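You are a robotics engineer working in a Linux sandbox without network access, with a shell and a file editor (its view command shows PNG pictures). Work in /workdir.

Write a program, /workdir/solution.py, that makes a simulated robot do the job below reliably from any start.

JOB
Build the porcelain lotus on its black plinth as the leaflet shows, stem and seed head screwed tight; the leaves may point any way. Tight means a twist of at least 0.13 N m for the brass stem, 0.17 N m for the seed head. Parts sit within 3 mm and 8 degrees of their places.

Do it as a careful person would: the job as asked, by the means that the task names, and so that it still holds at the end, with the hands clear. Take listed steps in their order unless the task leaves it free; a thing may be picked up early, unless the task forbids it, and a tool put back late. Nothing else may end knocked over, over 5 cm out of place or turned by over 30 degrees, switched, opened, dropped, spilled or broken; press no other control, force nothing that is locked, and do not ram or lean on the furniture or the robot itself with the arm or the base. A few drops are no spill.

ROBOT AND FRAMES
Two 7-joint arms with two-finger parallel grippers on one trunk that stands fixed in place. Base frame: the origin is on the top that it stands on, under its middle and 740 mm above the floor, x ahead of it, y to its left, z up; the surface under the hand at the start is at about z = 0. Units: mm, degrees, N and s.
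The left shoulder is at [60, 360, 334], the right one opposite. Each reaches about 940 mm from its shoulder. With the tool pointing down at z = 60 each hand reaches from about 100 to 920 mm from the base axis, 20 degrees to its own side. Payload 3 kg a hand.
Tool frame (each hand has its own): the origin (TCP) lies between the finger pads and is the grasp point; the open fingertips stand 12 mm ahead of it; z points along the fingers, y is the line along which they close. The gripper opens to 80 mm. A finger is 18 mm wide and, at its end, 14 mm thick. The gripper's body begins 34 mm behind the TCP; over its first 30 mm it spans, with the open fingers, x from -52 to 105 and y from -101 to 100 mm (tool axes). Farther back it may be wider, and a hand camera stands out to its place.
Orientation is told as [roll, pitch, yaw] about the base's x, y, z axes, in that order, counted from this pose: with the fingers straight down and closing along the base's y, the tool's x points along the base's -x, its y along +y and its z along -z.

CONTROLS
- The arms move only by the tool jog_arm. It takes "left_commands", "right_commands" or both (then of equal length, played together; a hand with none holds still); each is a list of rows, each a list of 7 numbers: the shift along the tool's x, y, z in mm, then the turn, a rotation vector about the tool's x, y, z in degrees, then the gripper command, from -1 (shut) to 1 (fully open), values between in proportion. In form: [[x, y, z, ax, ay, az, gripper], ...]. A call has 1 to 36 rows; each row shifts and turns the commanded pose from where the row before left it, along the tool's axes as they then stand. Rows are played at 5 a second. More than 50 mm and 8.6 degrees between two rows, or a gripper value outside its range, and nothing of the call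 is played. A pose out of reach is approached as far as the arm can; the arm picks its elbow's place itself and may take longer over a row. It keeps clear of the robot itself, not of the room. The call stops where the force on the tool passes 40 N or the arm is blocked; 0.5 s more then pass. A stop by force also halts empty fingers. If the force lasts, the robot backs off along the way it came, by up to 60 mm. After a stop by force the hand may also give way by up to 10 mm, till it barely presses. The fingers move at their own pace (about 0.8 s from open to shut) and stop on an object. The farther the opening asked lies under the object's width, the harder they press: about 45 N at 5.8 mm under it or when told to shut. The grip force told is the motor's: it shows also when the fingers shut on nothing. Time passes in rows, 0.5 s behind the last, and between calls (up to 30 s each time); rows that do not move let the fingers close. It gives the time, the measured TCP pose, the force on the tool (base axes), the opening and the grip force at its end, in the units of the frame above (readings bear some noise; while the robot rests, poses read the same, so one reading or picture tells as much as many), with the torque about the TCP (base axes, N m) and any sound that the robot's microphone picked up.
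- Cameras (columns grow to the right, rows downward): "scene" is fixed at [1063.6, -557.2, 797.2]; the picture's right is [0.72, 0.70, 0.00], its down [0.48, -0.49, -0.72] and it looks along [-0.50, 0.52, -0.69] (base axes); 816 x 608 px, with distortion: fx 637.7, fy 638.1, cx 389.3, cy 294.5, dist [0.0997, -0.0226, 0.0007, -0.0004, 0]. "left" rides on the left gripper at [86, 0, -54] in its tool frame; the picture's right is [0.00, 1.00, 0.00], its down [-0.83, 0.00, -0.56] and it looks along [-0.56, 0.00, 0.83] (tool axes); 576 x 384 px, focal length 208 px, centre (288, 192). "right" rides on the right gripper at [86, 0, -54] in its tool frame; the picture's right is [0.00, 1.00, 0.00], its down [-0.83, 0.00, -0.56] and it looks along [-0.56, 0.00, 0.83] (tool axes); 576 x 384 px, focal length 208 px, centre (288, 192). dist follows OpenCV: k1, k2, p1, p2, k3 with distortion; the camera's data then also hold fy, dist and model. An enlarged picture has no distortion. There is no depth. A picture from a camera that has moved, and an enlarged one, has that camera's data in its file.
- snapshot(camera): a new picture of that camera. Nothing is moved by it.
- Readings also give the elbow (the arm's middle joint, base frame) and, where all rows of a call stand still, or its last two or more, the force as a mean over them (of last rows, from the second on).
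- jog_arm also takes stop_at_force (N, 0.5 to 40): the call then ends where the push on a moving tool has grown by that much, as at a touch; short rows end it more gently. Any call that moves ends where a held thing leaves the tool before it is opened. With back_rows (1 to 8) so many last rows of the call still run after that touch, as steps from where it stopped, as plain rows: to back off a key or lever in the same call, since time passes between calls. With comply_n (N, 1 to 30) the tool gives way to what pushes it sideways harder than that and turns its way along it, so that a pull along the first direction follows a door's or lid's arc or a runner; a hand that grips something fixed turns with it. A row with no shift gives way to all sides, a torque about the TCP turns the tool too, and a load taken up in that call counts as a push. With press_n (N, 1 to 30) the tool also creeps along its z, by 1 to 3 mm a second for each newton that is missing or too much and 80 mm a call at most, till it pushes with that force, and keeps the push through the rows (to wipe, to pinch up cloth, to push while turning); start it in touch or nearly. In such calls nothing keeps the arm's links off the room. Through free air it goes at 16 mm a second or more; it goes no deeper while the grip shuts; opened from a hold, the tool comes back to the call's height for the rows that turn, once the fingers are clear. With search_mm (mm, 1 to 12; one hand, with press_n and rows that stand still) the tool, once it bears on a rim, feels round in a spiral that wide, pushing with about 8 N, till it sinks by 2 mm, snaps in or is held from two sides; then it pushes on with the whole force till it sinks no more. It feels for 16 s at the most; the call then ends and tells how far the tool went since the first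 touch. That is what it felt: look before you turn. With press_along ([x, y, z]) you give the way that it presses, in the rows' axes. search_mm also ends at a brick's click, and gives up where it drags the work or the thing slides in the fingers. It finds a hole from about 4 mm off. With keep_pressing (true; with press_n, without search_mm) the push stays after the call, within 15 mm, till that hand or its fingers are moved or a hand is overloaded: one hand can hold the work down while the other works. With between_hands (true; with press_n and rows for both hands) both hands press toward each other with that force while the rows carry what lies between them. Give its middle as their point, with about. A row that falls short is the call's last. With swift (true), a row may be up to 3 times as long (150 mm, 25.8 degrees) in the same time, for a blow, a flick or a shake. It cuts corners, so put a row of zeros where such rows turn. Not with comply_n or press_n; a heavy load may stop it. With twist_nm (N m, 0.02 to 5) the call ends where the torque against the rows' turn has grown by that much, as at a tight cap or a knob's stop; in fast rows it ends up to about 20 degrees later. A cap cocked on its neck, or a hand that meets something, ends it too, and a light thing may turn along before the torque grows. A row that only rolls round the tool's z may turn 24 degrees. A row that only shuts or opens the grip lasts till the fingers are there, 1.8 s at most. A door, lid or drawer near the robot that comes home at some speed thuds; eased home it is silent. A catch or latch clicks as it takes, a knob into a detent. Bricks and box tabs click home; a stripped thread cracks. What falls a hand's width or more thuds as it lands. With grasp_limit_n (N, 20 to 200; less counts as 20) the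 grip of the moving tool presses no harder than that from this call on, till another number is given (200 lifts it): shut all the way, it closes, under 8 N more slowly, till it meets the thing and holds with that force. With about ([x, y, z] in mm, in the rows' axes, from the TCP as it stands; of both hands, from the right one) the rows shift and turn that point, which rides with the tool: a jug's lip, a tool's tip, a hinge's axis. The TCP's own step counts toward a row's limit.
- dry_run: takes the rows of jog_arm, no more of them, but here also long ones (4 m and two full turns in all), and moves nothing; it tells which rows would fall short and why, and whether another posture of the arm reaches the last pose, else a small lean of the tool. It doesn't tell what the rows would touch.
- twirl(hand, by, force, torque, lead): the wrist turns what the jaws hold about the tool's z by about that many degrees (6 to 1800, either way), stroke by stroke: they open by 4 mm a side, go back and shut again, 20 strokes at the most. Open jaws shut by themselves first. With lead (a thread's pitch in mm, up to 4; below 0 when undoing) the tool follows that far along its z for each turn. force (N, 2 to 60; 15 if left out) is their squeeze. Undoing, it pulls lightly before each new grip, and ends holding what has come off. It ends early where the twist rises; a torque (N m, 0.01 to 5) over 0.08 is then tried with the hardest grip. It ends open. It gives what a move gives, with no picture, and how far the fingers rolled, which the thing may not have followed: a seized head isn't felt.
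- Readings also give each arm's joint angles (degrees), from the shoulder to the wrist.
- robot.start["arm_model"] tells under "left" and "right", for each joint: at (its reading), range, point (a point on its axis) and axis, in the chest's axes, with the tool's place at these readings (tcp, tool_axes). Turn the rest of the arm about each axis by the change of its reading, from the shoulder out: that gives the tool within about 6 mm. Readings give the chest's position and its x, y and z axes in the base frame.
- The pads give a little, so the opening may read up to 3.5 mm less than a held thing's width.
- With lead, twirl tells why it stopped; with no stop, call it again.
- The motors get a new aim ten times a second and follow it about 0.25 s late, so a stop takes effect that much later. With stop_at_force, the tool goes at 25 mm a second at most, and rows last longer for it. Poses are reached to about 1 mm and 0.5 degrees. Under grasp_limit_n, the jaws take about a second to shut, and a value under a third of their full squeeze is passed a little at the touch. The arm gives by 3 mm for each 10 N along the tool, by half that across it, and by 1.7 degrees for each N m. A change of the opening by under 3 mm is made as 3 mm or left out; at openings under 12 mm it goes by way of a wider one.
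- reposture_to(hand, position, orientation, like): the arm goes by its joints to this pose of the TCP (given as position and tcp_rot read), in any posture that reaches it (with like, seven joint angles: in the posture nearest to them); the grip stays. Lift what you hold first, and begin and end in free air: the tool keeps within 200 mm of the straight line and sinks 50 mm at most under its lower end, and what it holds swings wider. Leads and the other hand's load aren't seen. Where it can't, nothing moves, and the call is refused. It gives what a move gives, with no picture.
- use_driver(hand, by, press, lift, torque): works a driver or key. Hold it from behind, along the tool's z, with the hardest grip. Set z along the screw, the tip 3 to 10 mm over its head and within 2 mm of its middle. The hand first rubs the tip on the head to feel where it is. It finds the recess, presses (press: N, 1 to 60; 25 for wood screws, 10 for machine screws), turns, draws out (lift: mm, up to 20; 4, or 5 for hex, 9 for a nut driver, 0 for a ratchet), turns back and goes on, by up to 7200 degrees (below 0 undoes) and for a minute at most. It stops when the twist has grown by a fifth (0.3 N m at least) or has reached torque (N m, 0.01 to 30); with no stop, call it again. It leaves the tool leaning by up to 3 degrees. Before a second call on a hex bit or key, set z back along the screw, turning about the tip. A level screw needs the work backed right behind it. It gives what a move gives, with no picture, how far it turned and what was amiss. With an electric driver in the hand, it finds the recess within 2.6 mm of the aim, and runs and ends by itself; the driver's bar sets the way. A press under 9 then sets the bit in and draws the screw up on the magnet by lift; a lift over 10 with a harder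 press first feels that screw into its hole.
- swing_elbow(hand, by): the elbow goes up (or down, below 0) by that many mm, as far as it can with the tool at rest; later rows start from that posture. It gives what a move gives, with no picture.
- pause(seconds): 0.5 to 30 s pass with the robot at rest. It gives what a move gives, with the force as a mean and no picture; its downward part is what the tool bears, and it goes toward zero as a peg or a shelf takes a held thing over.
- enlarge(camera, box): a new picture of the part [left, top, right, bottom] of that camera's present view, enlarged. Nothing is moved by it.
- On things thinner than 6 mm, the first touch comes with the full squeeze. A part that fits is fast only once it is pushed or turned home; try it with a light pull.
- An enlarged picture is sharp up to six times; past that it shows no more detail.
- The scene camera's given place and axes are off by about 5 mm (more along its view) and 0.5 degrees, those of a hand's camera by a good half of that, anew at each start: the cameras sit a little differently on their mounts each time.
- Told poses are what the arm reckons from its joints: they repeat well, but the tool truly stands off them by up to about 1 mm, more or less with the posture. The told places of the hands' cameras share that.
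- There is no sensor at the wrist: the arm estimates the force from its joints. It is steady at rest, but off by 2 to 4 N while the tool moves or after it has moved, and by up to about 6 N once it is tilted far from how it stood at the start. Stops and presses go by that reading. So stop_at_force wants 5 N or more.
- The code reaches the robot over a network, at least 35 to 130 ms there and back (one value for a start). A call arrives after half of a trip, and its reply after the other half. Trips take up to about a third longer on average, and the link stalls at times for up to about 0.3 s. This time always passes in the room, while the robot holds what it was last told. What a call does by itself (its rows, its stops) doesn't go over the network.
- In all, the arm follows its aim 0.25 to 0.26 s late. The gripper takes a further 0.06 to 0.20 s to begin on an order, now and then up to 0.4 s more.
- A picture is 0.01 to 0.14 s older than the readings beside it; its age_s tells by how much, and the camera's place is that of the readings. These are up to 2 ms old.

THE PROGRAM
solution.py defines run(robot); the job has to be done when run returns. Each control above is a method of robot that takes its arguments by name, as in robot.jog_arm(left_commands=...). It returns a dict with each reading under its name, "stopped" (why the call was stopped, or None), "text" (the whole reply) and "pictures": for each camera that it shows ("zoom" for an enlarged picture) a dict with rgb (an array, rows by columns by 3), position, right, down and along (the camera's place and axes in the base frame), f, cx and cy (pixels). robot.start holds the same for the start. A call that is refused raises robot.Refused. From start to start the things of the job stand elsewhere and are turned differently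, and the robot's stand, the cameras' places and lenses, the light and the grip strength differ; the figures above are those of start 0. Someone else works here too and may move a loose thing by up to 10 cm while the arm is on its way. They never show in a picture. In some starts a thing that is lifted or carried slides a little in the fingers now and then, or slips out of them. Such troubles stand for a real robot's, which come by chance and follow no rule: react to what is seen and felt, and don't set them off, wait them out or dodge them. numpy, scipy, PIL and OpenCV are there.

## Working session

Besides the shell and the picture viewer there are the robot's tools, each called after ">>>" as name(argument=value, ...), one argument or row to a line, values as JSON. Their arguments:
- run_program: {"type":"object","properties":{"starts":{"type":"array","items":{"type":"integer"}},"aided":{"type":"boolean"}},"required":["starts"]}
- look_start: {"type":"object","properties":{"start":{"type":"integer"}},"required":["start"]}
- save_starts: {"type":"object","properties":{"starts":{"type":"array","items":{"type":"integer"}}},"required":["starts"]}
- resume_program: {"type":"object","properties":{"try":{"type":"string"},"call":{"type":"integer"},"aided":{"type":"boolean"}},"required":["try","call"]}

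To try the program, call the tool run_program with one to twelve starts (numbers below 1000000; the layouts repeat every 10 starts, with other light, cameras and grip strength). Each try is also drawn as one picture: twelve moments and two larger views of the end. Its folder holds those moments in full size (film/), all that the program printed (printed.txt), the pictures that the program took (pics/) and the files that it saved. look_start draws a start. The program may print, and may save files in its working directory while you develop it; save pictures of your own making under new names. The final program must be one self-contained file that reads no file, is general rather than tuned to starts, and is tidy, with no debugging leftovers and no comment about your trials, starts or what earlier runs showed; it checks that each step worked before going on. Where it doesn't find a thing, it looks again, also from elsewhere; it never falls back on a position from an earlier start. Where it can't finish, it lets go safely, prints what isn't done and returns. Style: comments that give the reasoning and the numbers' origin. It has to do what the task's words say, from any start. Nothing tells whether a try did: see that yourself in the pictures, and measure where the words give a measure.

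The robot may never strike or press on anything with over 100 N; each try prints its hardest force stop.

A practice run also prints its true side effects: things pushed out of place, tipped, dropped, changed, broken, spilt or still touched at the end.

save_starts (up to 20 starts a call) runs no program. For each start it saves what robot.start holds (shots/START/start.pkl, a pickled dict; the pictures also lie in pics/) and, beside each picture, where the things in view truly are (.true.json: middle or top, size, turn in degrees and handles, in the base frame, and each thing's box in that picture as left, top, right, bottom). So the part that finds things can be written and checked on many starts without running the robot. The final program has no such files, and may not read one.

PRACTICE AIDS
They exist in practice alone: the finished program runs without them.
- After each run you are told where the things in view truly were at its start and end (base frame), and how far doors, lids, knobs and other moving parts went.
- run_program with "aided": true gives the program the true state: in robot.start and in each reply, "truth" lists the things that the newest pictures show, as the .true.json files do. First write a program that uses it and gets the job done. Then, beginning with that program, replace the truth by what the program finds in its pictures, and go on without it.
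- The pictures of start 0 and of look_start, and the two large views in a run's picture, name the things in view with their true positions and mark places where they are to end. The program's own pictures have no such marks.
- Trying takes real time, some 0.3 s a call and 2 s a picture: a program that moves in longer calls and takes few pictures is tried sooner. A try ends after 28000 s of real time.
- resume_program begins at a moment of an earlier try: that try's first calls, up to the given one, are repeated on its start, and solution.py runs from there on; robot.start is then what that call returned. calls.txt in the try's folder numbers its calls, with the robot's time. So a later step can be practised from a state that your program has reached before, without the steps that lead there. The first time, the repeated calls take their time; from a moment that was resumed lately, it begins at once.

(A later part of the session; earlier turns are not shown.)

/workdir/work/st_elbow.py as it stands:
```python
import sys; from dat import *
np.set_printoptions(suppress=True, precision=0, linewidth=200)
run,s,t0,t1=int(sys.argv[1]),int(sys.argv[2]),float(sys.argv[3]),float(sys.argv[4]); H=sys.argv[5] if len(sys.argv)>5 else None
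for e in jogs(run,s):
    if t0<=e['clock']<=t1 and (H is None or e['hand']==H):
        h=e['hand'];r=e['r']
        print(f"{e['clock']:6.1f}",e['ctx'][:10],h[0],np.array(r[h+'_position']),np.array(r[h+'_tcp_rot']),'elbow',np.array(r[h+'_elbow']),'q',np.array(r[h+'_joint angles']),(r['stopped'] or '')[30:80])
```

View /workdir/work/a.png

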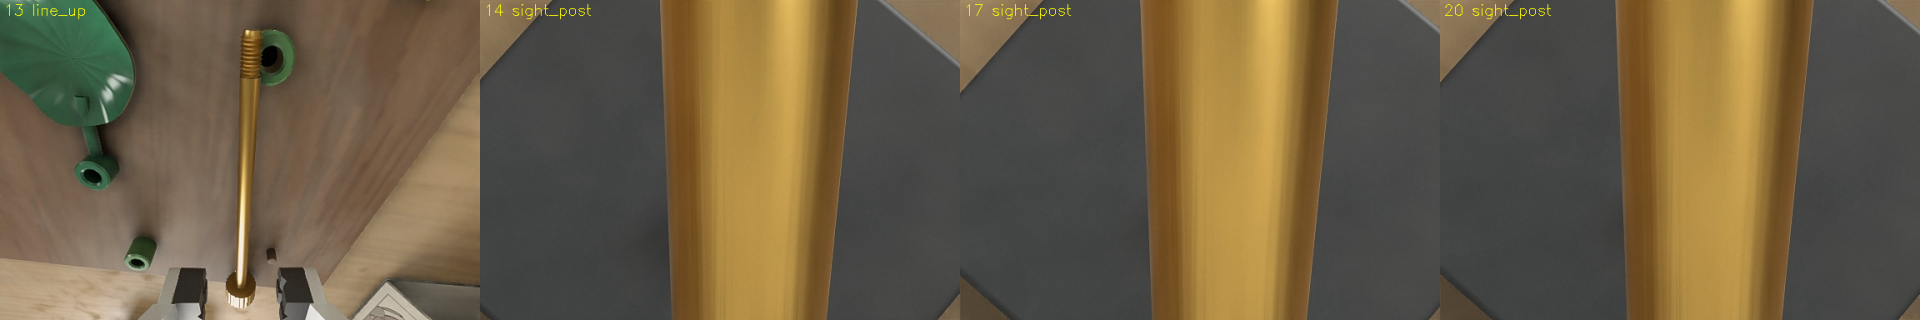

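```bash
cd /workdir/work; python3 st_elbow.py 26 3002 125 157 right | cut -c1-200; grep "jog" ../runs/026_start3002/log.txt | tail -3 | cut -c1-260;  f() { awk -v a=$2 -v b=$3 '{t=substr($0,2,6)+0} t>=a && t<=b' ../runs/026_start$1/log.txt | grep -v "fit_plinth" | cut -c1-190; echo; }; f 2020 520 610; f 2023 225 345 | grep -v jog
```

```text
 129.1 put_back r [474.   5. 253.] [-159.   89. -159.] elbow [ 346. -228.  421.] q [ 24.  60.   5.  58.  45. 142.  43.] 
 131.7 put_back r [474.   5. 141.] [-159.   90. -160.] elbow [ 355. -220.  348.] q [ 24.  73.   5.  50.  40. 137.  38.] 
 134.0 put_back r [474.   5. 107.] [-146.   90. -146.] elbow [ 354. -219.  311.] q [ 24.  79.   6.  43.  39. 138.  38.]  the force on the tool changed by as much as was a
 135.6 let_go r [474.   5. 107.] [-146.   90. -146.] elbow [ 354. -219.  311.] q [ 24.  79.   6.  43.  39. 138.  38.] 
 136.5 let_go r [483.   5. 108.] [-177.   90. -177.] elbow [ 346. -222.  256.] q [ 23.  89.  10.  26.  41. 144.  46.] 
 137.3 let_go r [484.   5. 109.] [-178.   90. -177.] elbow [ 344. -222.  251.] q [ 23.  90.  10.  24.  41. 144.  46.] 
 138.2 let_go r [484.   4. 108.] [-174.   90. -174.] elbow [ 346. -223.  257.] q [ 23.  89.  11.  26.  40. 144.  46.] 
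 139.2 let_go r [484.   4. 108.] [-174.   90. -174.] elbow [ 346. -223.  257.] q [ 23.  89.  11.  26.  40. 144.  46.] 
 140.0 let_go r [485.   4. 108.] [-169.   90. -169.] elbow [ 345. -224.  252.] q [ 22.  90.  12.  24.  40. 144.  47.] 
 140.8 let_go r [485.   4. 109.] [-171.   90. -171.] elbow [ 345. -224.  252.] q [ 22.  90.  12.  24.  40. 144.  47.] 
 141.7 let_go r [485.   4. 109.] [-172.   90. -172.] elbow [ 345. -224.  252.] q [ 22.  90.  12.  24.  40. 144.  47.] 
 142.7 let_go r [485.   4. 108.] [-171.   90. -171.] elbow [ 345. -224.  252.] q [ 22.  90.  12.  24.  40. 144.  47.] 
 143.5 let_go r [485.   4. 108.] [-171.   90. -171.] elbow [ 345. -224.  252.] q [ 22.  90.  12.  24.  40. 144.  47.] 
 144.3 let_go r [485.   4. 108.] [-171.   90. -171.] elbow [ 345. -224.  252.] q [ 22.  90.  12.  24.  40. 144.  47.] 
 145.2 let_go r [485.   4. 108.] [-171.   90. -171.] elbow [ 345. -224.  252.] q [ 22.  90.  12.  24.  40. 144.  47.] 
 146.2 let_go r [485.   4. 108.] [-171.   90. -171.] elbow [ 345. -224.  252.] q [ 22.  90.  12.  24.  40. 144.  47.] 
 147.0 let_go r [485.   4. 108.] [-170.   90. -171.] elbow [ 345. -224.  252.] q [ 22.  90.  12.  24.  40. 144.  47.] 
 147.8 let_go r [485.   4. 108.] [-171.   90. -171.] elbow [ 345. -224.  252.] q [ 22.  90.  12.  24.  40. 144.  47.] 
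 148.7 let_go r [485.   4. 108.] [-171.   90. -171.] elbow [ 345. -224.  252.] q [ 22.  90.  12.  24.  40. 144.  47.] 
 149.7 let_go r [485.   4. 108.] [-170.   90. -170.] elbow [ 345. -224.  252.] q [ 22.  90.  12.  24.  40. 144.  47.] 
 150.5 let_go r [485.   4. 108.] [-170.   90. -171.] elbow [ 345. -224.  252.] q [ 22.  90.  12.  24.  40. 144.  47.] 
 151.3 let_go r [485.   4. 108.] [-171.   90. -171.] elbow [ 345. -224.  252.] q [ 22.  90.  12.  24.  40. 144.  47.] 
 152.2 let_go r [485.   4. 108.] [-171.   90. -171.] elbow [ 345. -224.  252.] q [ 22.  90.  12.  24.  40. 144.  47.] 
 153.2 let_go r [485.   4. 108.] [-170.   90. -170.] elbow [ 345. -224.  252.] q [ 22.  90.  12.  24.  40. 144.  47.] 
 154.0 let_go r [485.   4. 108.] [-170.   90. -170.] elbow [ 345. -224.  252.] q [ 22.  90.  12.  24.  40. 144.  47.] 
 154.9 let_go r [485.   4. 108.] [-170.   90. -170.] elbow [ 345. -224.  252.] q [ 22.  90.  12.  24.  40. 144.  47.] 
 155.7 let_go r [485.   4. 108.] [-170.   90. -171.] elbow [ 345. -224.  252.] q [ 22.  90.  12.  24.  40. 144.  47.] 
[ 154.0]    jog let_go right  [] ['right hand out of reach, approached as far as the arm can: row 1 (row 1: the arm is stretc'] [485.4, 3.5, 108.3] [-2.2, 4.0, -0.3] 55.1
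[ 154.9]    jog let_go right  [] ['right hand out of reach, approached as far as the arm can: row 1 (row 1: the arm is stretc'] [485.4, 3.5, 108.3] [-2.1, 4.1, -0.4] 55.1
[ 155.7]    jog let_go right  [] ['right hand out of reach, approached as far as the arm can: row 1 (row 1: the arm is stretc'] [485.4, 3.5, 108.4] [-2.3, 4.0, -0.4] 55.1
[ 534.5] == 9 seed head
[ 545.8]   #106 recognise seed head at [412.   139.68  20.  ] 0.63 seed head [410.66 136.02  27.  ] ax [  0.   -0.  -57.3] yaw 0.0 TRUE [410.0, 137.0, 13.0] yaw 130.0 tilt 180
[ 545.8]   grasp left [410.66 136.02  16.5 ] 40 [-0. 45.  0.] out [0. 0. 0.]
[ 552.7]   #107 line_up 0.46 seed head [410.59 136.9   27.  ] ax [  0.   -0.  -57.3] yaw 0.0 TRUE [410.0, 137.0, 13.0] yaw 130.0 tilt 180
[ 556.1]    jog pick_up left stopped in row 1 (left hand): the force on the tool changed  [] [] [418.2, 142.5, 25.1] [1.8, 0.3, -0.1] 39.8
[ 557.4] SETBACK in pick_up something is in the way to the seed head
[ 569.0]   #112 recognise seed head at [412.   140.09  20.  ] 0.65 seed head [410.72 135.74  27.  ] ax [  0.    0.  -57.3] yaw 26.6 TRUE [410.0, 137.0, 13.0] yaw 130.0 tilt 180
[ 569.0]   grasp left [410.72 135.74  16.5 ] 40 [-0. 45.  0.] out [0. 0. 0.]
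[ 576.5]   #113 line_up 0.43 seed head [410.48 136.97  27.  ] ax [  0.    0.  -57.3] yaw 36.9 TRUE [410.0, 137.0, 13.0] yaw 130.0 tilt 180
[ 580.1]    jog pick_up left stopped in row 1 (left hand): the force on the tool changed  [] [] [416.7, 141.5, 24.9] [0.9, -1.4, -1.7] 39.8
[ 581.3] SETBACK in pick_up something is in the way to the seed head
[ 593.2]   #118 recognise seed head at [412.  139.4  20. ] 0.63 seed head [410.76 135.74  27.  ] ax [  0.    0.  -57.3] yaw -166.0 TRUE [410.0, 137.0, 13.0] yaw 130.0 tilt 180
[ 593.2]   grasp left [410.76 135.74  16.5 ] 40 [-0. 45.  0.] out [0. 0. 0.]
[ 600.7]   #119 line_up 0.48 seed head [410.44 136.79  27.  ] ax [  0.    0.  -57.3] yaw -135.0 TRUE [410.0, 137.0, 13.0] yaw 130.0 tilt 180
[ 604.1]    jog pick_up left stopped in row 1 (left hand): the force on the tool changed  [] [] [417.5, 142.0, 25.0] [2.4, -0.1, -1.0] 39.8
[ 605.4] SETBACK in pick_up something is in the way to the seed head

[ 228.0]   #48 recognise seed head at [494.   321.11  20.  ] 0.71 seed head [494.99 320.56  37.  ] ax [  0.    0.  -57.3] yaw -143.1 TRUE [496.0, 321.0, 23.0] yaw 60.0 tilt 180
[ 228.0]   grasp left [494.99 320.56  26.5 ] -80 [ 0. 45.  0.] out [0. 0. 0.]
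[ 235.0]   #49 line_up 0.56 seed head [496.08 320.22  37.  ] ax [  0.    0.  -57.3] yaw -99.5 TRUE [496.0, 321.0, 23.0] yaw 60.0 tilt 180
[ 256.0] SETBACK in pick_up the seed head lay awkwardly
[ 265.2]   #54 recognise seed head at [496.   322.12  20.  ] 0.51 seed head [493.23 337.83  23.4 ] ax [ 14.29 -55.48  -0.  ] yaw -44.5 TRUE [497.0, 325.0, 23.0] yaw 11.0 tilt 90
[ 265.2]   grasp left [496.47 325.24  27.9 ] 14 [0. 0. 0.] out [0. 0. 0.]
[ 271.1]   #55 line_up 0.66 seed head [494.93 337.82  23.4 ] ax [ 13.14 -55.77  -0.  ] yaw -41.7 TRUE [497.0, 325.0, 23.0] yaw 11.0 tilt 90
[ 290.9] SETBACK in pick_up the seed head lay awkwardly
[ 298.5]   #60 recognise seed head at [498.   318.41  20.  ] 0.49 seed head [494.55 332.92  23.4 ] ax [ 16.46 -54.88  -0.  ] yaw -78.4 TRUE [499.0, 320.0, 23.0] yaw 13.0 tilt 90
[ 298.5]   grasp left [498.28 320.47  27.9 ] -163 [ 0.  0. -0.] out [0. 0. 0.]
[ 307.8]   #61 line_up 0.56 seed head [496.25 331.53  23.4 ] ax [ 13.72 -55.63  -0.  ] yaw -57.3 TRUE [499.0, 320.0, 23.0] yaw 13.0 tilt 90
[ 328.4] SETBACK in pick_up the seed head lay awkwardly
[ 339.9]   #66 recognise seed head at [500.   318.42  20.  ] 0.50 seed head [495.23 333.15  23.4 ] ax [ 16.98 -54.72  -0.  ] yaw -77.9 TRUE [500.0, 320.0, 23.0] yaw 14.0 tilt 90
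[ 339.9]   grasp left [501.76 312.13  30.07] -73 [-0. 40.  0.] out [0. 0. 0.]
```

```bash
cd /workdir/work; ls; wc -l src/*.py; cat build.sh
```

```text
a.png
b.png
base0.py
build.sh
c.png
cal.pkl
cal_plinth.pkl
dat.py
e1.py
e10.py
e11.py
e12.py
e13.py
e2.py
e3.py
e4.py
e5.py
e6.py
e7.py
e8.py
e9.py
ed.py
f_new.txt
g_new.txt
g_old.txt
hand.pkl
hand019.pkl
insp019.pkl
jl.py
jl2.py
kin.py
leaf.png
lib.py
m0.png
m1.png
mk_hand.py
mk_insp.py
mont.py
s_new.txt
s_old.txt
show.py
side.py
src
src_v1
src_v2
src_v3
src_v4
src_v5
src_v6
src_v7
st_elbow.py
st_force.py
st_hand.py
st_q.py
st_sab.py
st_slide.py
st_slip.py
st_yaw.py
t_age.py
t_bd.py
t_bead.py
t_cal.py
t_cal2.py
t_cf.py
t_edge.py
t_find.py
t_fold.py
t_grasp.py
t_h2.py
t_h3.py
t_h4.py
t_h5.py
t_h6.py
t_h7.py
t_h8.py
t_h9.py
t_hand.py
t_head.py
t_head2.py
t_insp.py
t_la.py
t_lab.py
t_lay.py
t_leant.py
t_ly.py
t_pad.py
t_pl.py
t_pl2.py
t_sc.py
t_set.py
t_set2.py
t_shape.py
t_small.py
t_st.py
t_stem2.py
t_sv.py
t_tip.py
t_two.py
    97 src/data1.py
    97 src/dev.py
   193 src/hand.py
   563 src/job.py
   114 src/motion.py
   439 src/parts.py
   162 src/vision.py
   137 src/x_both.py
    18 src/x_dry.py
    35 src/x_lay.py
    54 src/x_sab.py
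   102 src/x_shuf.py
    42 src/x_torque.py
  2053 total
#!/bin/sh
cd /workdir/work/src
if [ "$1" = final ]; then cat motion.py vision.py parts.py hand.py job.py > ../../solution.py
else cat motion.py vision.py parts.py hand.py job.py dev.py $1 > ../../solution.py; fi
python3 -m py_compile ../../solution.py && wc -l ../../solution.py
```

```bash
cd /workdir/work; cat src/job.py
```

```text
# ---------------------------------------------------------------- the job

@dataclass
class Grip:
    height: float           # of the TCP over the part's underside; the fingertips stay off its petals or stalk
    pitches: tuple          # of the hand against the part's axis, best first
    width: float            # what the jaws read on it
    opening: float          # for the approach
    force: float = 200      # no limit


PUSH = 22       # N on the plinth, which then bears more twist than the pads can give
FIRM = 32       # N; the pads then slip on the stem's foot or the seed head at about twice the twist asked for
# At a pitch of 40 degrees the stem passes the palm, so low parts can be brought near their seats.
GRIPS = {STEM: Grip(155, (0, 40), 8, 30), BEAD: Grip(17.5, (40, 25, 0), 17, 32),
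         LARGE_LEAF: Grip(17.5, (40, 25, 0), 17, 32), SMALL_LEAF: Grip(17.5, (40, 25, 0), 17, 32),
         SEPALS: Grip(17.5, (0, 20, 40), 17, 26), WIDEST: Grip(20, (0, 14, -22), 17, 25),
         WIDE: Grip(20.5, (0, 14, -22), 17, 25), NARROW: Grip(22.5, (0, 14, -22), 17, 24),
         SMALLEST: Grip(26, (0, 20, 45), 57, 70, 20),       # too tight for fingers inside: by two opposite tips
         SEED_HEAD: Grip(24, (0, 40, -22), 26, 40, FIRM)}

ORDER = (STEM, BEAD, LARGE_LEAF, BEAD, SMALL_LEAF, BEAD, SEPALS, WIDEST, WIDE, NARROW, SMALLEST, SEED_HEAD)
PETAL_YAWS = {SEPALS: 90, WIDEST: 0, WIDE: 22.5, NARROW: 90, SMALLEST: 0}      # the leaflet's view from above
DRAG = {SEPALS: 1, WIDEST: 2, WIDE: 3, NARROW: 4, SMALLEST: 5}      # degrees that the seed head takes them along
TURNS, LEAD = {STEM: 4, SEED_HEAD: 6}, 1.25        # from resting on the thread to its stop; M8
FIRST_TURN = 45     # degrees that make a thread catch, so that the part can be let go
TIP_TOP = PLINTH_TOP + STEM_LENGTH
SURE = 0.36         # a part that is there scores 0.45 to 0.9, a wrong guess about 0.25
SHOULDER = TIP_TOP - 13.5       # where the thread ends and the full rod begins
PECKS = [0.75 * np.sqrt(k) * heading(137.5 * k) for k in range(20)]     # a sunflower's spiral, 1.3 mm apart


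class Lotus:
    def __init__(self, robot):
        self.hands = [Hand(robot, 'right'), Hand(robot, 'left')]
        self.plinth, self.stack = None, []      # the stack lists the parts that sit
        self.mishaps = Setback, robot.Refused

    def other(self, hand):
        return self.hands[hand is self.hands[0]]

    @property
    def level(self):
        """The height at which the next part belongs."""
        return PLINTH_TOP + sum(part.kind.height for part in self.stack)

    def wanted_yaw(self, kind):
        """The leaves point ahead, which leaves both sides free for a hand to hold the plinth."""
        return 0 if kind in LEAVES else wrap(self.plinth.yaw, 90) + PETAL_YAWS[kind] + DRAG[kind]

    def in_flower(self, points):
        """How many of these points come within 12 mm of the stem or of a part on it."""
        near, z = np.zeros(points.shape[:-1], bool), points[..., 2]
        for part in self.stack:
            kind, base = part.kind, part.place[2]
            radius = kind.size if kind in LEAVES else kind.reach
            middle = self.plinth.place + (kind.reach - radius) * heading(part.yaw)
            within = np.hypot(points[..., 0] - middle[0], points[..., 1] - middle[1]) < radius + 12
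            near |= within & (z > base - 12) & (z < base + kind.top + 12)
        return near.sum()

    # ------------------------------------------------ finding

    def fit_plinth(self, view, near):
        """Updates the plinth's pose from a view from the side, where the flower hides little of it."""
        places = near * [1, 1, 0] + grid(steps(33, 3), steps(33, 3), [0])[:, None]
        guesses = [best_pose(PLINTH.shape[::2], [view], places, spins(90, 4), 2.5)]
        if self.plinth:
            guesses.append((self.plinth.place, self.plinth.axes))
        plinth = max((Part(PLINTH, *refine(PLINTH.shape, [view], *guess, FLAT, UP, (4, 3, 2, 1.5, 1, 1))) for guess in guesses),
                     key=lambda fit: fit.score([view]))
        if plinth.score([view]) > 0.42:     # with one side right it scores 0.35, with two hidden 0.45
            self.plinth = plinth
        return self.plinth is plinth

    def find_plinth(self, hand, survey):
        return any(self.fit_plinth(hand.zoom(spot, 110), spot[0]) for _, spot in survey.spots(PLINTH)[:2])

    def surveys(self, lookout):
        """What both hands see from this lookout."""
        for hand in self.hands:
            hand.to_lookout()
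        surveys = {}
        for hand in self.hands:
            hand.to_lookout(lookout)
            surveys[hand] = hand.survey()
        return surveys

    def find(self, kind):
        """Such a part, the hand on its side, and that hand's survey."""
        for lookout in LOOKOUTS:
            surveys = self.surveys(lookout)
            if lookout is LOOKOUTS[0] or self.plinth is None:
                any(self.find_plinth(*pair) for pair in surveys.items())
            if self.plinth is None:
                continue
            spots = [(merit, spot, hand) for hand in self.hands for merit, spot in surveys[hand].spots(kind)
                     if (spot.mean(0) - self.plinth.place)[1] * hand.side > -20 and not self.on_flower(spot[0], surveys[hand].view.eye)]
            if kind in PETAL_YAWS:          # having slipped out, it may lie on the flower
                spots.append((0, self.plinth.at(self.level + 22) + [[0, -45, 0], [0, 45, 0]], self.hands[LOOKOUTS.index(lookout) % 2]))
            for _, spot, hand in sorted(spots, key=lambda found: -found[0]):
                self.other(hand).to_lookout()
                views = hand.stereo(spot, kind.reach + 22 - 0.5 * kind.size * (kind in LEAVES) + 16 * (kind is STEM))
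                score, part = recognise(kind, views, spot, surveys[hand].table)
                if score > SURE and (np.hypot(*(part.place - self.plinth.place)[:2]) > 12 or part.place[2] > self.level):
                    surveys[hand].note_edges(views, part)
                    return hand, part, surveys[hand]
        raise Setback(f'no {kind.name} is to be seen')

    def on_flower(self, spot, eye):
        """Whether the line of sight to this spot passes the parts that are on the stem."""
        sight = np.linspace(spot, eye, 60)
        sight = sight[sight[:, 2] < self.level]
        return len(self.stack) > 1 and np.hypot(*(sight - self.plinth.place)[:, :2].T).min() < 30

    # ------------------------------------------------ picking up

    def grasps(self, part):
        """TCP poses that hold the part so that it can go on the stem, each with a cost."""
        grip, kind = GRIPS[part.kind], part.kind
        facing = np.degrees(np.arctan2(-part.axes[1, 2], -part.axes[0, 2]))     # the yaw at which its top is toward the camera
        if kind is SEED_HEAD and part.tilt > 135:       # only to set it aside
            return [(0, part.at(10.5), attitude(yaw, 45)) for yaw in range(0, 360, 10)]
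        if kind in (BEAD, SEED_HEAD) and part.tilt > 60:
            # The seed head is taken aslant, so that the hand clears the petals once it is upright. Along
            # a board's edge or close to the robot, only a grip that serves to set it aside may be left.
            ways = [(0, 0, 0), (0, 180, 0)] if kind is BEAD else [(0, 0, 68 - part.tilt), (0, 180, 40)]
            ways += [(250 + pitch, way, pitch) for way, pitch in [(0, 45), (180, 45), *product((90, 270), (0, 25, 45))]]
            return [(cost, part.at(22 if kind is SEED_HEAD and way % 180 == 0 else kind.top / 2) + max(4.5, pitch / 6) * UP,
                     attitude(facing + way, pitch)) for cost, way, pitch in ways]
        if kind is STEM and part.tilt > 60:
            R = righting(-heading(facing), part.axes[:, 2]) @ attitude(facing)
            return [(abs(length - 95), part.at(length) - 4 * R[:, 2], R) for length in (95, 80, 110)]
        yaws = (part.yaw + steps(30, 10) if kind in LEAVES else           # the blade lies under the hand
                part.yaw + np.arange(30, 360, 60) if kind is SMALLEST else np.arange(0, 360, 10))
        return [(100 * rank + 0.6 * abs(yaw - part.yaw) * (kind in LEAVES),
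                 part.at(grip.height + 0.1 * abs(pitch) * (kind in PETAL_YAWS)),
                 righting(UP, part.axes[:, 2]) @ attitude(yaw, pitch))
                for rank, pitch in enumerate(grip.pitches) for yaw in yaws]

    def choose_grasp(self, hand, part, survey, avoid):
        """The grasp in reach whose way in and out is the clearest, with the wrist well inside its
        range. Near the flower that way may have to pass outward of it."""
        points, choices = hand_points(GRIPS[part.kind].opening), []
        radial = (part.at(part.kind.height) - self.plinth.place) * [1, 1, 0]
        distance = np.linalg.norm(radial)
        outs = [0 * UP] + [way * radial / distance for way in (55, 110) if self.stack and 12 < distance < 190]
        for (cost, p, R), out in product(self.grasps(part), outs):
            back, lifts = -60 * R[:, 2], out + np.outer([14, 70, 130], UP)
            body = p + np.array([0 * UP, back / 3, back, back + out, *lifts])[:, None] + points @ R.T
            yaw, lean = hand.split(R)
            bearing = np.degrees(np.arctan2(*(p - hand.shoulder)[1::-1]))
            wrists = hand.wrists(np.vstack([p, np.linspace(p + back + out, aloft(p + back + out), 5)]), R)
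            spans = np.linalg.norm(wrists - hand.shoulder, axis=1)
            cost += 100 * max(abs(yaw - bearing + 45 * hand.side) - 140, 0)            # joint 7: 164 either way
            cost += 100 * max(spans.max() - 680, 0) + 3 * max(235 - spans.min(), 0)    # stretched at 720, folded at 212
            cost += 20 * max(150 - np.linalg.norm(wrists - self.plinth.at(190), axis=1).min(), 0) * bool(self.stack)
            cost += 30 * max(105 - survey.from_leaflet(wrists).min(), 0)               # the forearm's end is that bulky
            cost += 3 * survey.crowding(body[:5], part).sum() + 0.2 * abs(yaw - 0.8 * lean[1] * hand.side)
            cost += 50 * self.in_flower(body) + 200 * self.in_flower(part.points + lifts[:, None]) + np.linalg.norm(out)
            cost += 300 * sum(abs(wrap(yaw - tried)) < 25 and np.linalg.norm(p - where) < 30 for where, tried in avoid)
            choices.append((cost, p, R, out))
        for _, p, R, out in sorted(choices, key=lambda choice: choice[0])[:60]:
            before = p - 60 * R[:, 2]
            if hand.reaches((aloft(before + out), R), (before + out, R), (p, R), (aloft(p + out), R)):
                return p, R, out
        raise Setback(f'the {part.kind.name} is out of reach')

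    def line_up(self, hand, part, survey, avoid):
        """Brings the open hand before the part and looks again: someone may have moved it meanwhile."""
        hand.opening, tried = GRIPS[part.kind].opening, list(avoid)
        for _ in range(3):
            hand.rise()
            p, R, out = self.choose_grasp(hand, part, survey, tried)
            avoid.append((p, hand.split(R)[0]))
            hand.come_down(p - 60 * R[:, 2], R, out)
            view = hand.zoom(part.points, 10)
            seen = from_near_by(view, part)
            if seen.score([view]) < SURE:
                break
            if seen.axes[:, 2] @ part.axes[:, 2] < 0 and part.kind is BEAD:
                seen = seen.reversed()
            if seen.axes[:, 2] @ part.axes[:, 2] > np.cos(np.radians(6)):
                turned = righting(part.axes[:, 2], seen.axes[:, 2])
                return seen, seen.place + turned @ (p - part.place), turned @ R
            part = seen
        raise Setback(f'the {part.kind.name} is no longer where it was')

    def pick_up(self, hand, part, survey, avoid):
        kind, grip = part.kind, GRIPS[part.kind]
        seen, p, R = self.line_up(hand, part, survey, avoid)
        hand.move((p - 35 * R[:, 2], R))
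        if not (hand.go((p - 3 * R[:, 2], R), stop_at_force=10) and hand.settle(p, R)):
            hand.go((p - 60 * R[:, 2], R), step=20)
            raise Setback(f'something is in the way to the {kind.name}')

        hand.grip(0, grasp_limit_n=grip.force)
        if kind in BOWLS:       # nearly shut, the fingers reach deeper into it and get more of the hub
            hand.grip(hand.width + 3.5)
            hand.go((hand.p + (grip.height - 17) * R[:, 2], R), stop_at_force=6)
            hand.grip(0)
        if abs(hand.width - grip.width) > 4:
            hand.let_go()
            raise Setback(f'the jaws did not close on the {kind.name}')
        if kind is BEAD and seen.axes[:, 2] @ R[:, 0] < -0.5:
            seen = seen.reversed()
        hand.held, hand.source = seen.seen_from(hand.p, hand.R), (hand.p, hand.R, hand.outward)
        hand.held.place[1] -= hand.held.at(-hand.held.place @ hand.held.axes[:, 2])[1]      # the jaws centre it
        hand.move((hand.p + 14 * UP, hand.R), step=10)
        hand.rise()
        if abs(hand.held.axes[1, 2]) > 0.7 or abs(hand.pitch_needed) > 100:
            self.set_aside(hand, seen, survey)
            raise Setback(f'the {kind.name} lay awkwardly')

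    def put_back(self, hand):
        """Sets the held part down where it came from; the stem, whose peg is hard to meet, on the plinth."""
        p, R, out = hand.source
        if hand.held.kind is STEM:
            R = hand.upright(0)
            p = self.plinth.at(PLINTH_TOP - 5) + [0, 33 * hand.side, 0] - R @ hand.held.place
        hand.rise()
        hand.come_down(p + (14 if out.any() else 35) * UP, R, out)
        for _ in range(3):
            if hand.go((p, R), stop_at_force=7) or 'blocked' not in hand.reply['stopped']:
                break
        hand.let_go()

    def set_aside(self, hand, part, survey):
        """Lays a part down in the open, where it can be gripped as it has to go on. The hand
        cannot turn it right over, so what was upside down is laid on its side."""
        places = grid(np.arange(460, 581, 20), hand.side * np.arange(240, 381, 20), [BOARD + 3])
        crowding = survey.crowding(places[:, None] + grid(steps(54, 6), steps(54, 6), [0]), part)
        hand.source = places[crowding.argmin()], hand.source[1] @ turn([0, 1, 0], -70 * (part.tilt > 135)), 0 * UP
        self.put_back(hand)

    # ------------------------------------------------ threading

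    def threading_axes(self, hand):
        """Tool axes that hold the part upright and turned as it is to sit."""
        kind = hand.held.kind
        yaw = 0.8 * hand.pitch_needed * hand.side + FIRST_TURN / 2 * (kind in TURNS)      # a leaning hand comes from its own side
        if kind in LEAVES or kind in PETAL_YAWS:
            yaw += wrap(self.wanted_yaw(kind) - hand.held.moved(0, hand.upright(yaw)).yaw, kind.period)
        return hand.upright(yaw)

    def sight_post(self, hand):
        """The foot of the upright through the stud or the stem's tip, as this hand sees it."""
        shape, base = (TIP, PLINTH_TOP * UP) if self.stack else (STUD, 0 * UP)
< truncated lines 251-270 >
...ce, R))
                return
            hand.rise()         # the plinth may have been moved
            hand.move((np.array([500, 330 * hand.side, TRAVEL + 60]), steep))
            self.other(hand).to_lookout(lookout)
            self.find_plinth(self.other(hand), self.other(hand).survey())
            self.other(hand).to_lookout()
        raise Setback('the top of the stem is not to be seen')

    def feel_foot(self, hand):
        """Touches the stud beside the foot's hole, which tells how far the stem hangs from the hand."""
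        p, R = hand.p, hand.R
        hand.move((p + 6.5 * R[:, 1], R))
        if not hand.go((hand.p - 22 * UP, R), stop_at_force=7):
            hand.held.place = hand.held.at(STUD_TOP - hand.held.moved(hand.p, hand.R).place[2])
        hand.move((hand.p + 8 * UP, R), (p * [1, 1, 0] + (hand.p[2] + 8) * UP, R))

    def lowest_base(self, hand):
        """How low the held part can be brought: onto its seat, unless the stem's tip meets the
        hand or the hand meets the parts below before that."""
        kind = hand.held.kind
        if kind in TURNS:
            return self.level + TURNS[kind] * LEAD - 0.5 * (kind is SEED_HEAD)
        body = (hand_points(hand.width) - hand.held.place) @ hand.held.axes
        radius, below = np.hypot(body[:, 0], body[:, 1]), self.stack[-1].kind
        tops = self.level + (below.top - below.height) * (below is not STEM)
        return max(self.level, tops + 4 - body[radius > kind.size, 2].min(), TIP_TOP + 4 - body[radius < 6, 2].min(initial=TIP_TOP))

    def peck(self, hand, p, R, ledge, spread):
        """Lowers the held part, whose underside is at z = 0 for the TCP place p, past this ledge. Where
        it catches there, it is lifted and tried again in a spiral. Gives the p at which it went by."""
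        lowest, above = self.lowest_base(hand), ledge + 4
        for tried in p + spread * np.array(PECKS):
            hand.settle(tried + above * UP, R)
            arrived = hand.go((tried + (lowest - 3 * (hand.held.kind in TURNS)) * UP, R), stop_at_force=7)
            base = hand.p[2] - p[2]
            if arrived or base < max((ledge + lowest) / 2, ledge - 7):
                return tried
            above = base + 3
            hand.move((hand.p + 3 * UP, R))

    def thread(self, hand):
        """Brings the held part down over the stud or the stem. These take it only from about 1 mm
        off, and the stem's shoulder from half that."""
        kind = hand.held.kind
        top = TIP_TOP if self.stack else STUD_TOP
        for _ in range(3):
            self.approach(hand, top)
            if kind is STEM:
                self.feel_foot(hand)
            hand.look_in_hand()
            R = self.threading_axes(hand)
            p = self.plinth.place - R @ hand.held.place
            passed = self.peck(hand, p, R, top, 1)
            if passed is not None and kind not in TURNS and hand.p[2] - p[2] > SHOULDER - 2.5:
                passed = self.peck(hand, passed, R, SHOULDER, 0.45)
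            if passed is not None:
                return
            hand.move((hand.p * [1, 1, 0] + (p[2] + top + 12) * UP, R), step=10)
        raise Setback(f'the {kind.name} does not go on')

    def put_on(self, hand, part, survey, avoid):
        kind = part.kind
        self.pick_up(hand, part, survey, avoid)
        self.thread(hand)
        if kind in TURNS:
            self.plinth.place = hand.held.moved(hand.p, hand.R).place * [1, 1, 0]
            hand.swivel(self.plinth.place, FIRST_TURN, FIRST_TURN * LEAD / 360)
        hand.let_go(5 if kind in BOWLS else 8)

    def side_view(self, hand, wanted):
        """A view of the plinth and the stem, in which heights show against the plinth."""
        R = turn([1, 0, 0], -30 * hand.side) @ attitude(0, 20)
        hand.opening = 80.0
        hand.move((self.plinth.place + [-20, 230 * hand.side, 370] - R @ hand.lens_place, R))
        return hand.zoom(np.vstack([self.plinth.points, wanted.points, self.plinth.at(TIP_TOP + 25)]), 12)

    def on_stem(self, hand, kind):
        """The pose of such a part on the stem, at its level or above, if this hand sees it there."""
        self.other(hand).to_lookout()
        view = self.side_view(hand, Part(kind, self.plinth.at(self.level), np.eye(3)))
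        if not self.fit_plinth(view, self.plinth.place):
            any(self.find_plinth(*pair) for pair in self.surveys(LOOKOUTS[0]).items())
            raise Setback('the plinth is no longer where it was')
        heights = np.arange(self.level - 6, self.level + 14 if kind in TURNS else TIP_TOP, 1.5)
        places = self.plinth.place + grid(steps(1, 1), [0], heights)[:, None]
        pose = best_pose(kind.shape[::2], [view], places, spins(kind.period, 4), 1.2)
        pose = refine(kind.shape, [view], *pose, np.eye(3)[::2], UP if kind.period else ())
        if kind in PETAL_YAWS:          # the leaves' weight tilts the loose rings by 4 degrees
            pose = refine(kind.shape, [view], *pose, np.eye(3)[::2], np.eye(3))
        if Part(kind, *pose).score([view]) > SURE:
            return Part(kind, *pose)

    def inspect(self, first, kind):
        """What one hand does not see on the stem, the other may."""
        for hand in (first, self.other(first)):
            try:
                part = self.on_stem(hand, kind)
                if part:
                    return part
            except self.mishaps as mishap:
                print(mishap)

    def turn_ring(self, hand, ring, degrees):
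        """Turns a seated ring clockwise. The smallest is taken by two tips. The stem keeps the hand
        from the others' hubs, so the fingers go down on both sides of one petal and take it along."""
        kind, grip = ring.kind, GRIPS[ring.kind]
        yaw = 75 * hand.side + wrap(ring.yaw - 75 * hand.side, kind.period)
        if kind is SMALLEST:
            hand.opening = grip.opening
            hand.come_down(ring.at(grip.height + 25), attitude(yaw - 90 * hand.side))
            hand.move((ring.at(grip.height), hand.R), stop_at_force=8)
            hand.grip(0, grasp_limit_n=grip.force)
            hand.roll(degrees)
            hand.let_go()
            return
        R = attitude(yaw, 22 * (kind is SEPALS))        # so low down, the camera has to lean away from the stem
        tip, play = ring.at(kind.top) + (kind.reach - 4) * heading(yaw), np.sign(degrees) * 80 / kind.reach     # 1.4 mm
        hand.opening = np.radians(kind.period) * kind.reach - 18        # from notch to notch, less a finger
        hand.come_down(tip + 18 * UP, R)
        hand.go((tip - UP, R), stop_at_force=6)
        hand.move((hand.p + UP, R))
        hand.swivel(ring.place, degrees + play)
        hand.swivel(ring.place, -play)
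        hand.rise()

    def true_up(self, hand):
        """Sees to it that the topmost ring is turned as in the leaflet, which shows best from above."""
        kind = self.stack[-1].kind
        for _ in range(4):
            near = self.plinth.at(self.level - kind.height)
            hand.opening = 80.0
            hand.move(hand.camera_at(self.plinth.at(TRAVEL + 125), 34))
            view = hand.zoom(near + kind.top * UP, kind.reach + 10)
            places = near + grid(steps(6, 1.5), steps(6, 1.5), [0])[:, None]
            pose = best_pose(kind.shape, [view], places, spins(kind.period, 3), 1.2)
            ring = Part(kind, *refine(kind.shape, [view], *pose, FLAT, UP))
            error = wrap(ring.yaw - self.wanted_yaw(kind), kind.period)
            if ring.score([view]) < SURE or abs(error) < 4:
                return
            self.turn_ring(hand, ring, error)
        print(f'The {kind.name} may be left turned by {error:.0f} degrees')

    # ------------------------------------------------ screwing

    def hold_plinth(self, hand):
        """The plinth is loose and would turn along. Both fingertips press on it, far apart, with the
        hand lying low under the other one: near the middle, or as near as the petals let the camera."""
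        hand.opening, known = 68.0, self.plinth.place
        hand.move((self.plinth.at(210) + 150 * heading(90 * hand.side), attitude(90 * hand.side, 69)))
        if not self.fit_plinth(hand.zoom(self.plinth.points, 25), known):
            raise Setback('the plinth is no longer where it was')
        if np.linalg.norm(self.plinth.place - known) < 9:       # within what this view can tell
            self.plinth.place = known
        yaw, near = 80 * hand.side + wrap(self.plinth.yaw - 80 * hand.side, 90), 55 if self.stack else 28
        hand.move(*[(self.plinth.at(z) + r * heading(yaw), attitude(yaw, 69)) for r, z in ((150, 170), (95, 80), (near, 49))])
        hand.outward = 58 * heading(yaw) + 90 * UP      # back the same way, clear of the leaves
        hand.go((hand.p - 14 * UP, hand.R), step=1.4, stop_at_force=8)
        self.keep_pressing(hand, hand.reply)

    def keep_pressing(self, hand, reply):
        """Takes up the push on the plinth unless this reply shows it: an overload ends it."""
        for _ in range(4):
            if reply[hand.name + '_force'][2] > 0.7 * PUSH:
                return
            hand.play([[0] * 6] * 6, press_n=PUSH, press_along=[float(v) for v in -UP @ hand.R], keep_pressing=True)
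            reply = hand.reply
        raise Setback('the plinth cannot be held')

    def stroke(self, hand, part, degrees, sink):
        """Grips the part from above, turns it, and looks where it then stands."""
        grip, R = GRIPS[part.kind], attitude(135 - 85 * hand.side)      # 270 degrees from joint 7's other end
        hand.settle(part.at(grip.height), R)
        self.keep_pressing(self.other(hand), hand.reply)
        hand.grip(0, grasp_limit_n=FIRM)
        if abs(hand.width - grip.width) > 4:
            raise Setback(f'the jaws did not close on the {part.kind.name}')
        hand.roll(degrees, sink)
        hand.grip(grip.width + 14)
        hand.roll(-degrees)
        return hand.look_at(Part(part.kind, part.at(-sink), part.axes))

    def screw(self, hand, kind, height):
        """Screws the part down by this height, and then tight."""
        helper, grip, R = self.other(hand), GRIPS[kind], attitude(135 - 85 * hand.side)
        self.hold_plinth(helper)
        part = Part(kind, self.plinth.at(self.level + height), np.eye(3))
        hand.opening = grip.width + 30
        hand.move((aloft(part.place) + 10 * UP, R))
        hand.move((part.at(grip.height), R), stop_at_force=10)
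        part = hand.look_at(part)
        count = int(np.ceil((360 * height / LEAD + 25) / 270))
        for _ in range(count):
            part = self.stroke(hand, part, (360 * height / LEAD + 25) / count, height / count)
        if kind is STEM:
            hand.rise()
            self.tighten_foot(hand, part.place * [1, 1, 0], helper.split(helper.R)[0] + 180 * hand.side + 12)
        else:
            self.tighten_head(hand, part)
            hand.rise()
        self.release_plinth(helper)

    def release_plinth(self, hand):
        hand.move((hand.p + 12 * UP, hand.R))
        hand.let_go()

    def tighten_foot(self, hand, post, yaw):
        """The pads slip on the 8 mm rod at about the twist asked for; on the 24 mm foot they give more."""
        R = attitude(yaw, 68)
        p, back = post + (PLINTH_TOP + 16) * UP + 6.5 * heading(yaw), 45 * heading(yaw)
        hand.opening = 36.0
        hand.move((aloft(p + 2.7 * back), R), (p + back + 40 * UP, R), (p + back, R))
        hand.move((p + back / 20, R), stop_at_force=12)
        for _ in range(3):
            hand.settle(p, R)
            self.keep_pressing(self.other(hand), hand.reply)
            hand.grip(0, grasp_limit_n=FIRM)
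            if abs(hand.width - 24) > 4:
                raise Setback("the jaws did not close on the stem's foot")
            hand.swivel(post, 24)
            hand.grip(36)
        hand.move((p, R), (p + back, R), (p + back + 40 * UP, R), (aloft(p + 2.7 * back), R))

    def tighten_head(self, hand, head):
        """The wrist's torque is too rough a gauge. The head is tight, and the stem with it, once
        the seeds stand still while the pads slip round it."""
        for _ in range(12):
            before, head = head, self.stroke(hand, head, 22, 0)
            followed = wrap(before.yaw - head.yaw - 11, SEED_HEAD.period) + 11
            if followed < 3:
                return
            if followed > 12:
                head = self.stroke(hand, head, 180, 0.3)
        raise Setback('the seed head does not come tight')

    # ------------------------------------------------ the whole

    def add(self, kind):
        """Puts the next part on. After each attempt, what is seen on the stem decides how to go on."""
        hand, part, avoid = self.hands[0], None, []
        for _ in range(8):
            done = kind not in TURNS
            try:
                if part is None:
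                    hand, loose, survey = self.find(kind)
                    if self.stack and self.stack[-1].kind in PETAL_YAWS and loose.place[2] < self.level - 40:
                        self.true_up(hand)      # only now, as a part that slips out may turn it
                    self.put_on(hand, loose, survey, avoid)
                elif kind not in TURNS:     # it hangs on the stem
                    self.put_on(hand, part, self.surveys(LOOKOUTS[0])[hand], avoid)
                if kind in TURNS:
                    height = part.place[2] - self.level + 0.5 if part else (TURNS[kind] - FIRST_TURN / 360) * LEAD
                    self.screw(hand, kind, max(height, 0))
                    done = True
            except self.mishaps as mishap:
                print(mishap)
                self.clear_hands()
            if self.plinth is None:
                break
            part = self.inspect(hand, kind)
            if done and part and abs(part.place[2] - self.level) < (2.5 if kind in TURNS else 4):
                self.stack.append(part)
                return
        raise Setback(f'the {kind.name} could not be brought to its place')

    def clear_hands(self):
        """Puts down what is held and takes both hands out of the way, whatever happens meanwhile."""
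        for hand in 3 * self.hands:
            try:
                if hand.held:
                    self.put_back(hand)
                elif hand.reply[hand.name + '_force'][2] > 0.5 * PUSH:
                    self.release_plinth(hand)
                if hand.p[2] < TRAVEL - 5:
                    hand.let_go()
                hand.to_lookout()
            except self.mishaps as mishap:
                print(mishap)

    def build(self):
        for hand in self.hands:
            hand.calibrate()
        for kind in ORDER:
            self.add(kind)


def run(robot):
    lotus = Lotus(robot)
    try:
        lotus.build()
    except lotus.mishaps as reason:
        print('Stopped:', reason)
        print('Not done:', ', '.join(kind.name for kind in ORDER[len(lotus.stack):]))
    lotus.clear_hands()
```

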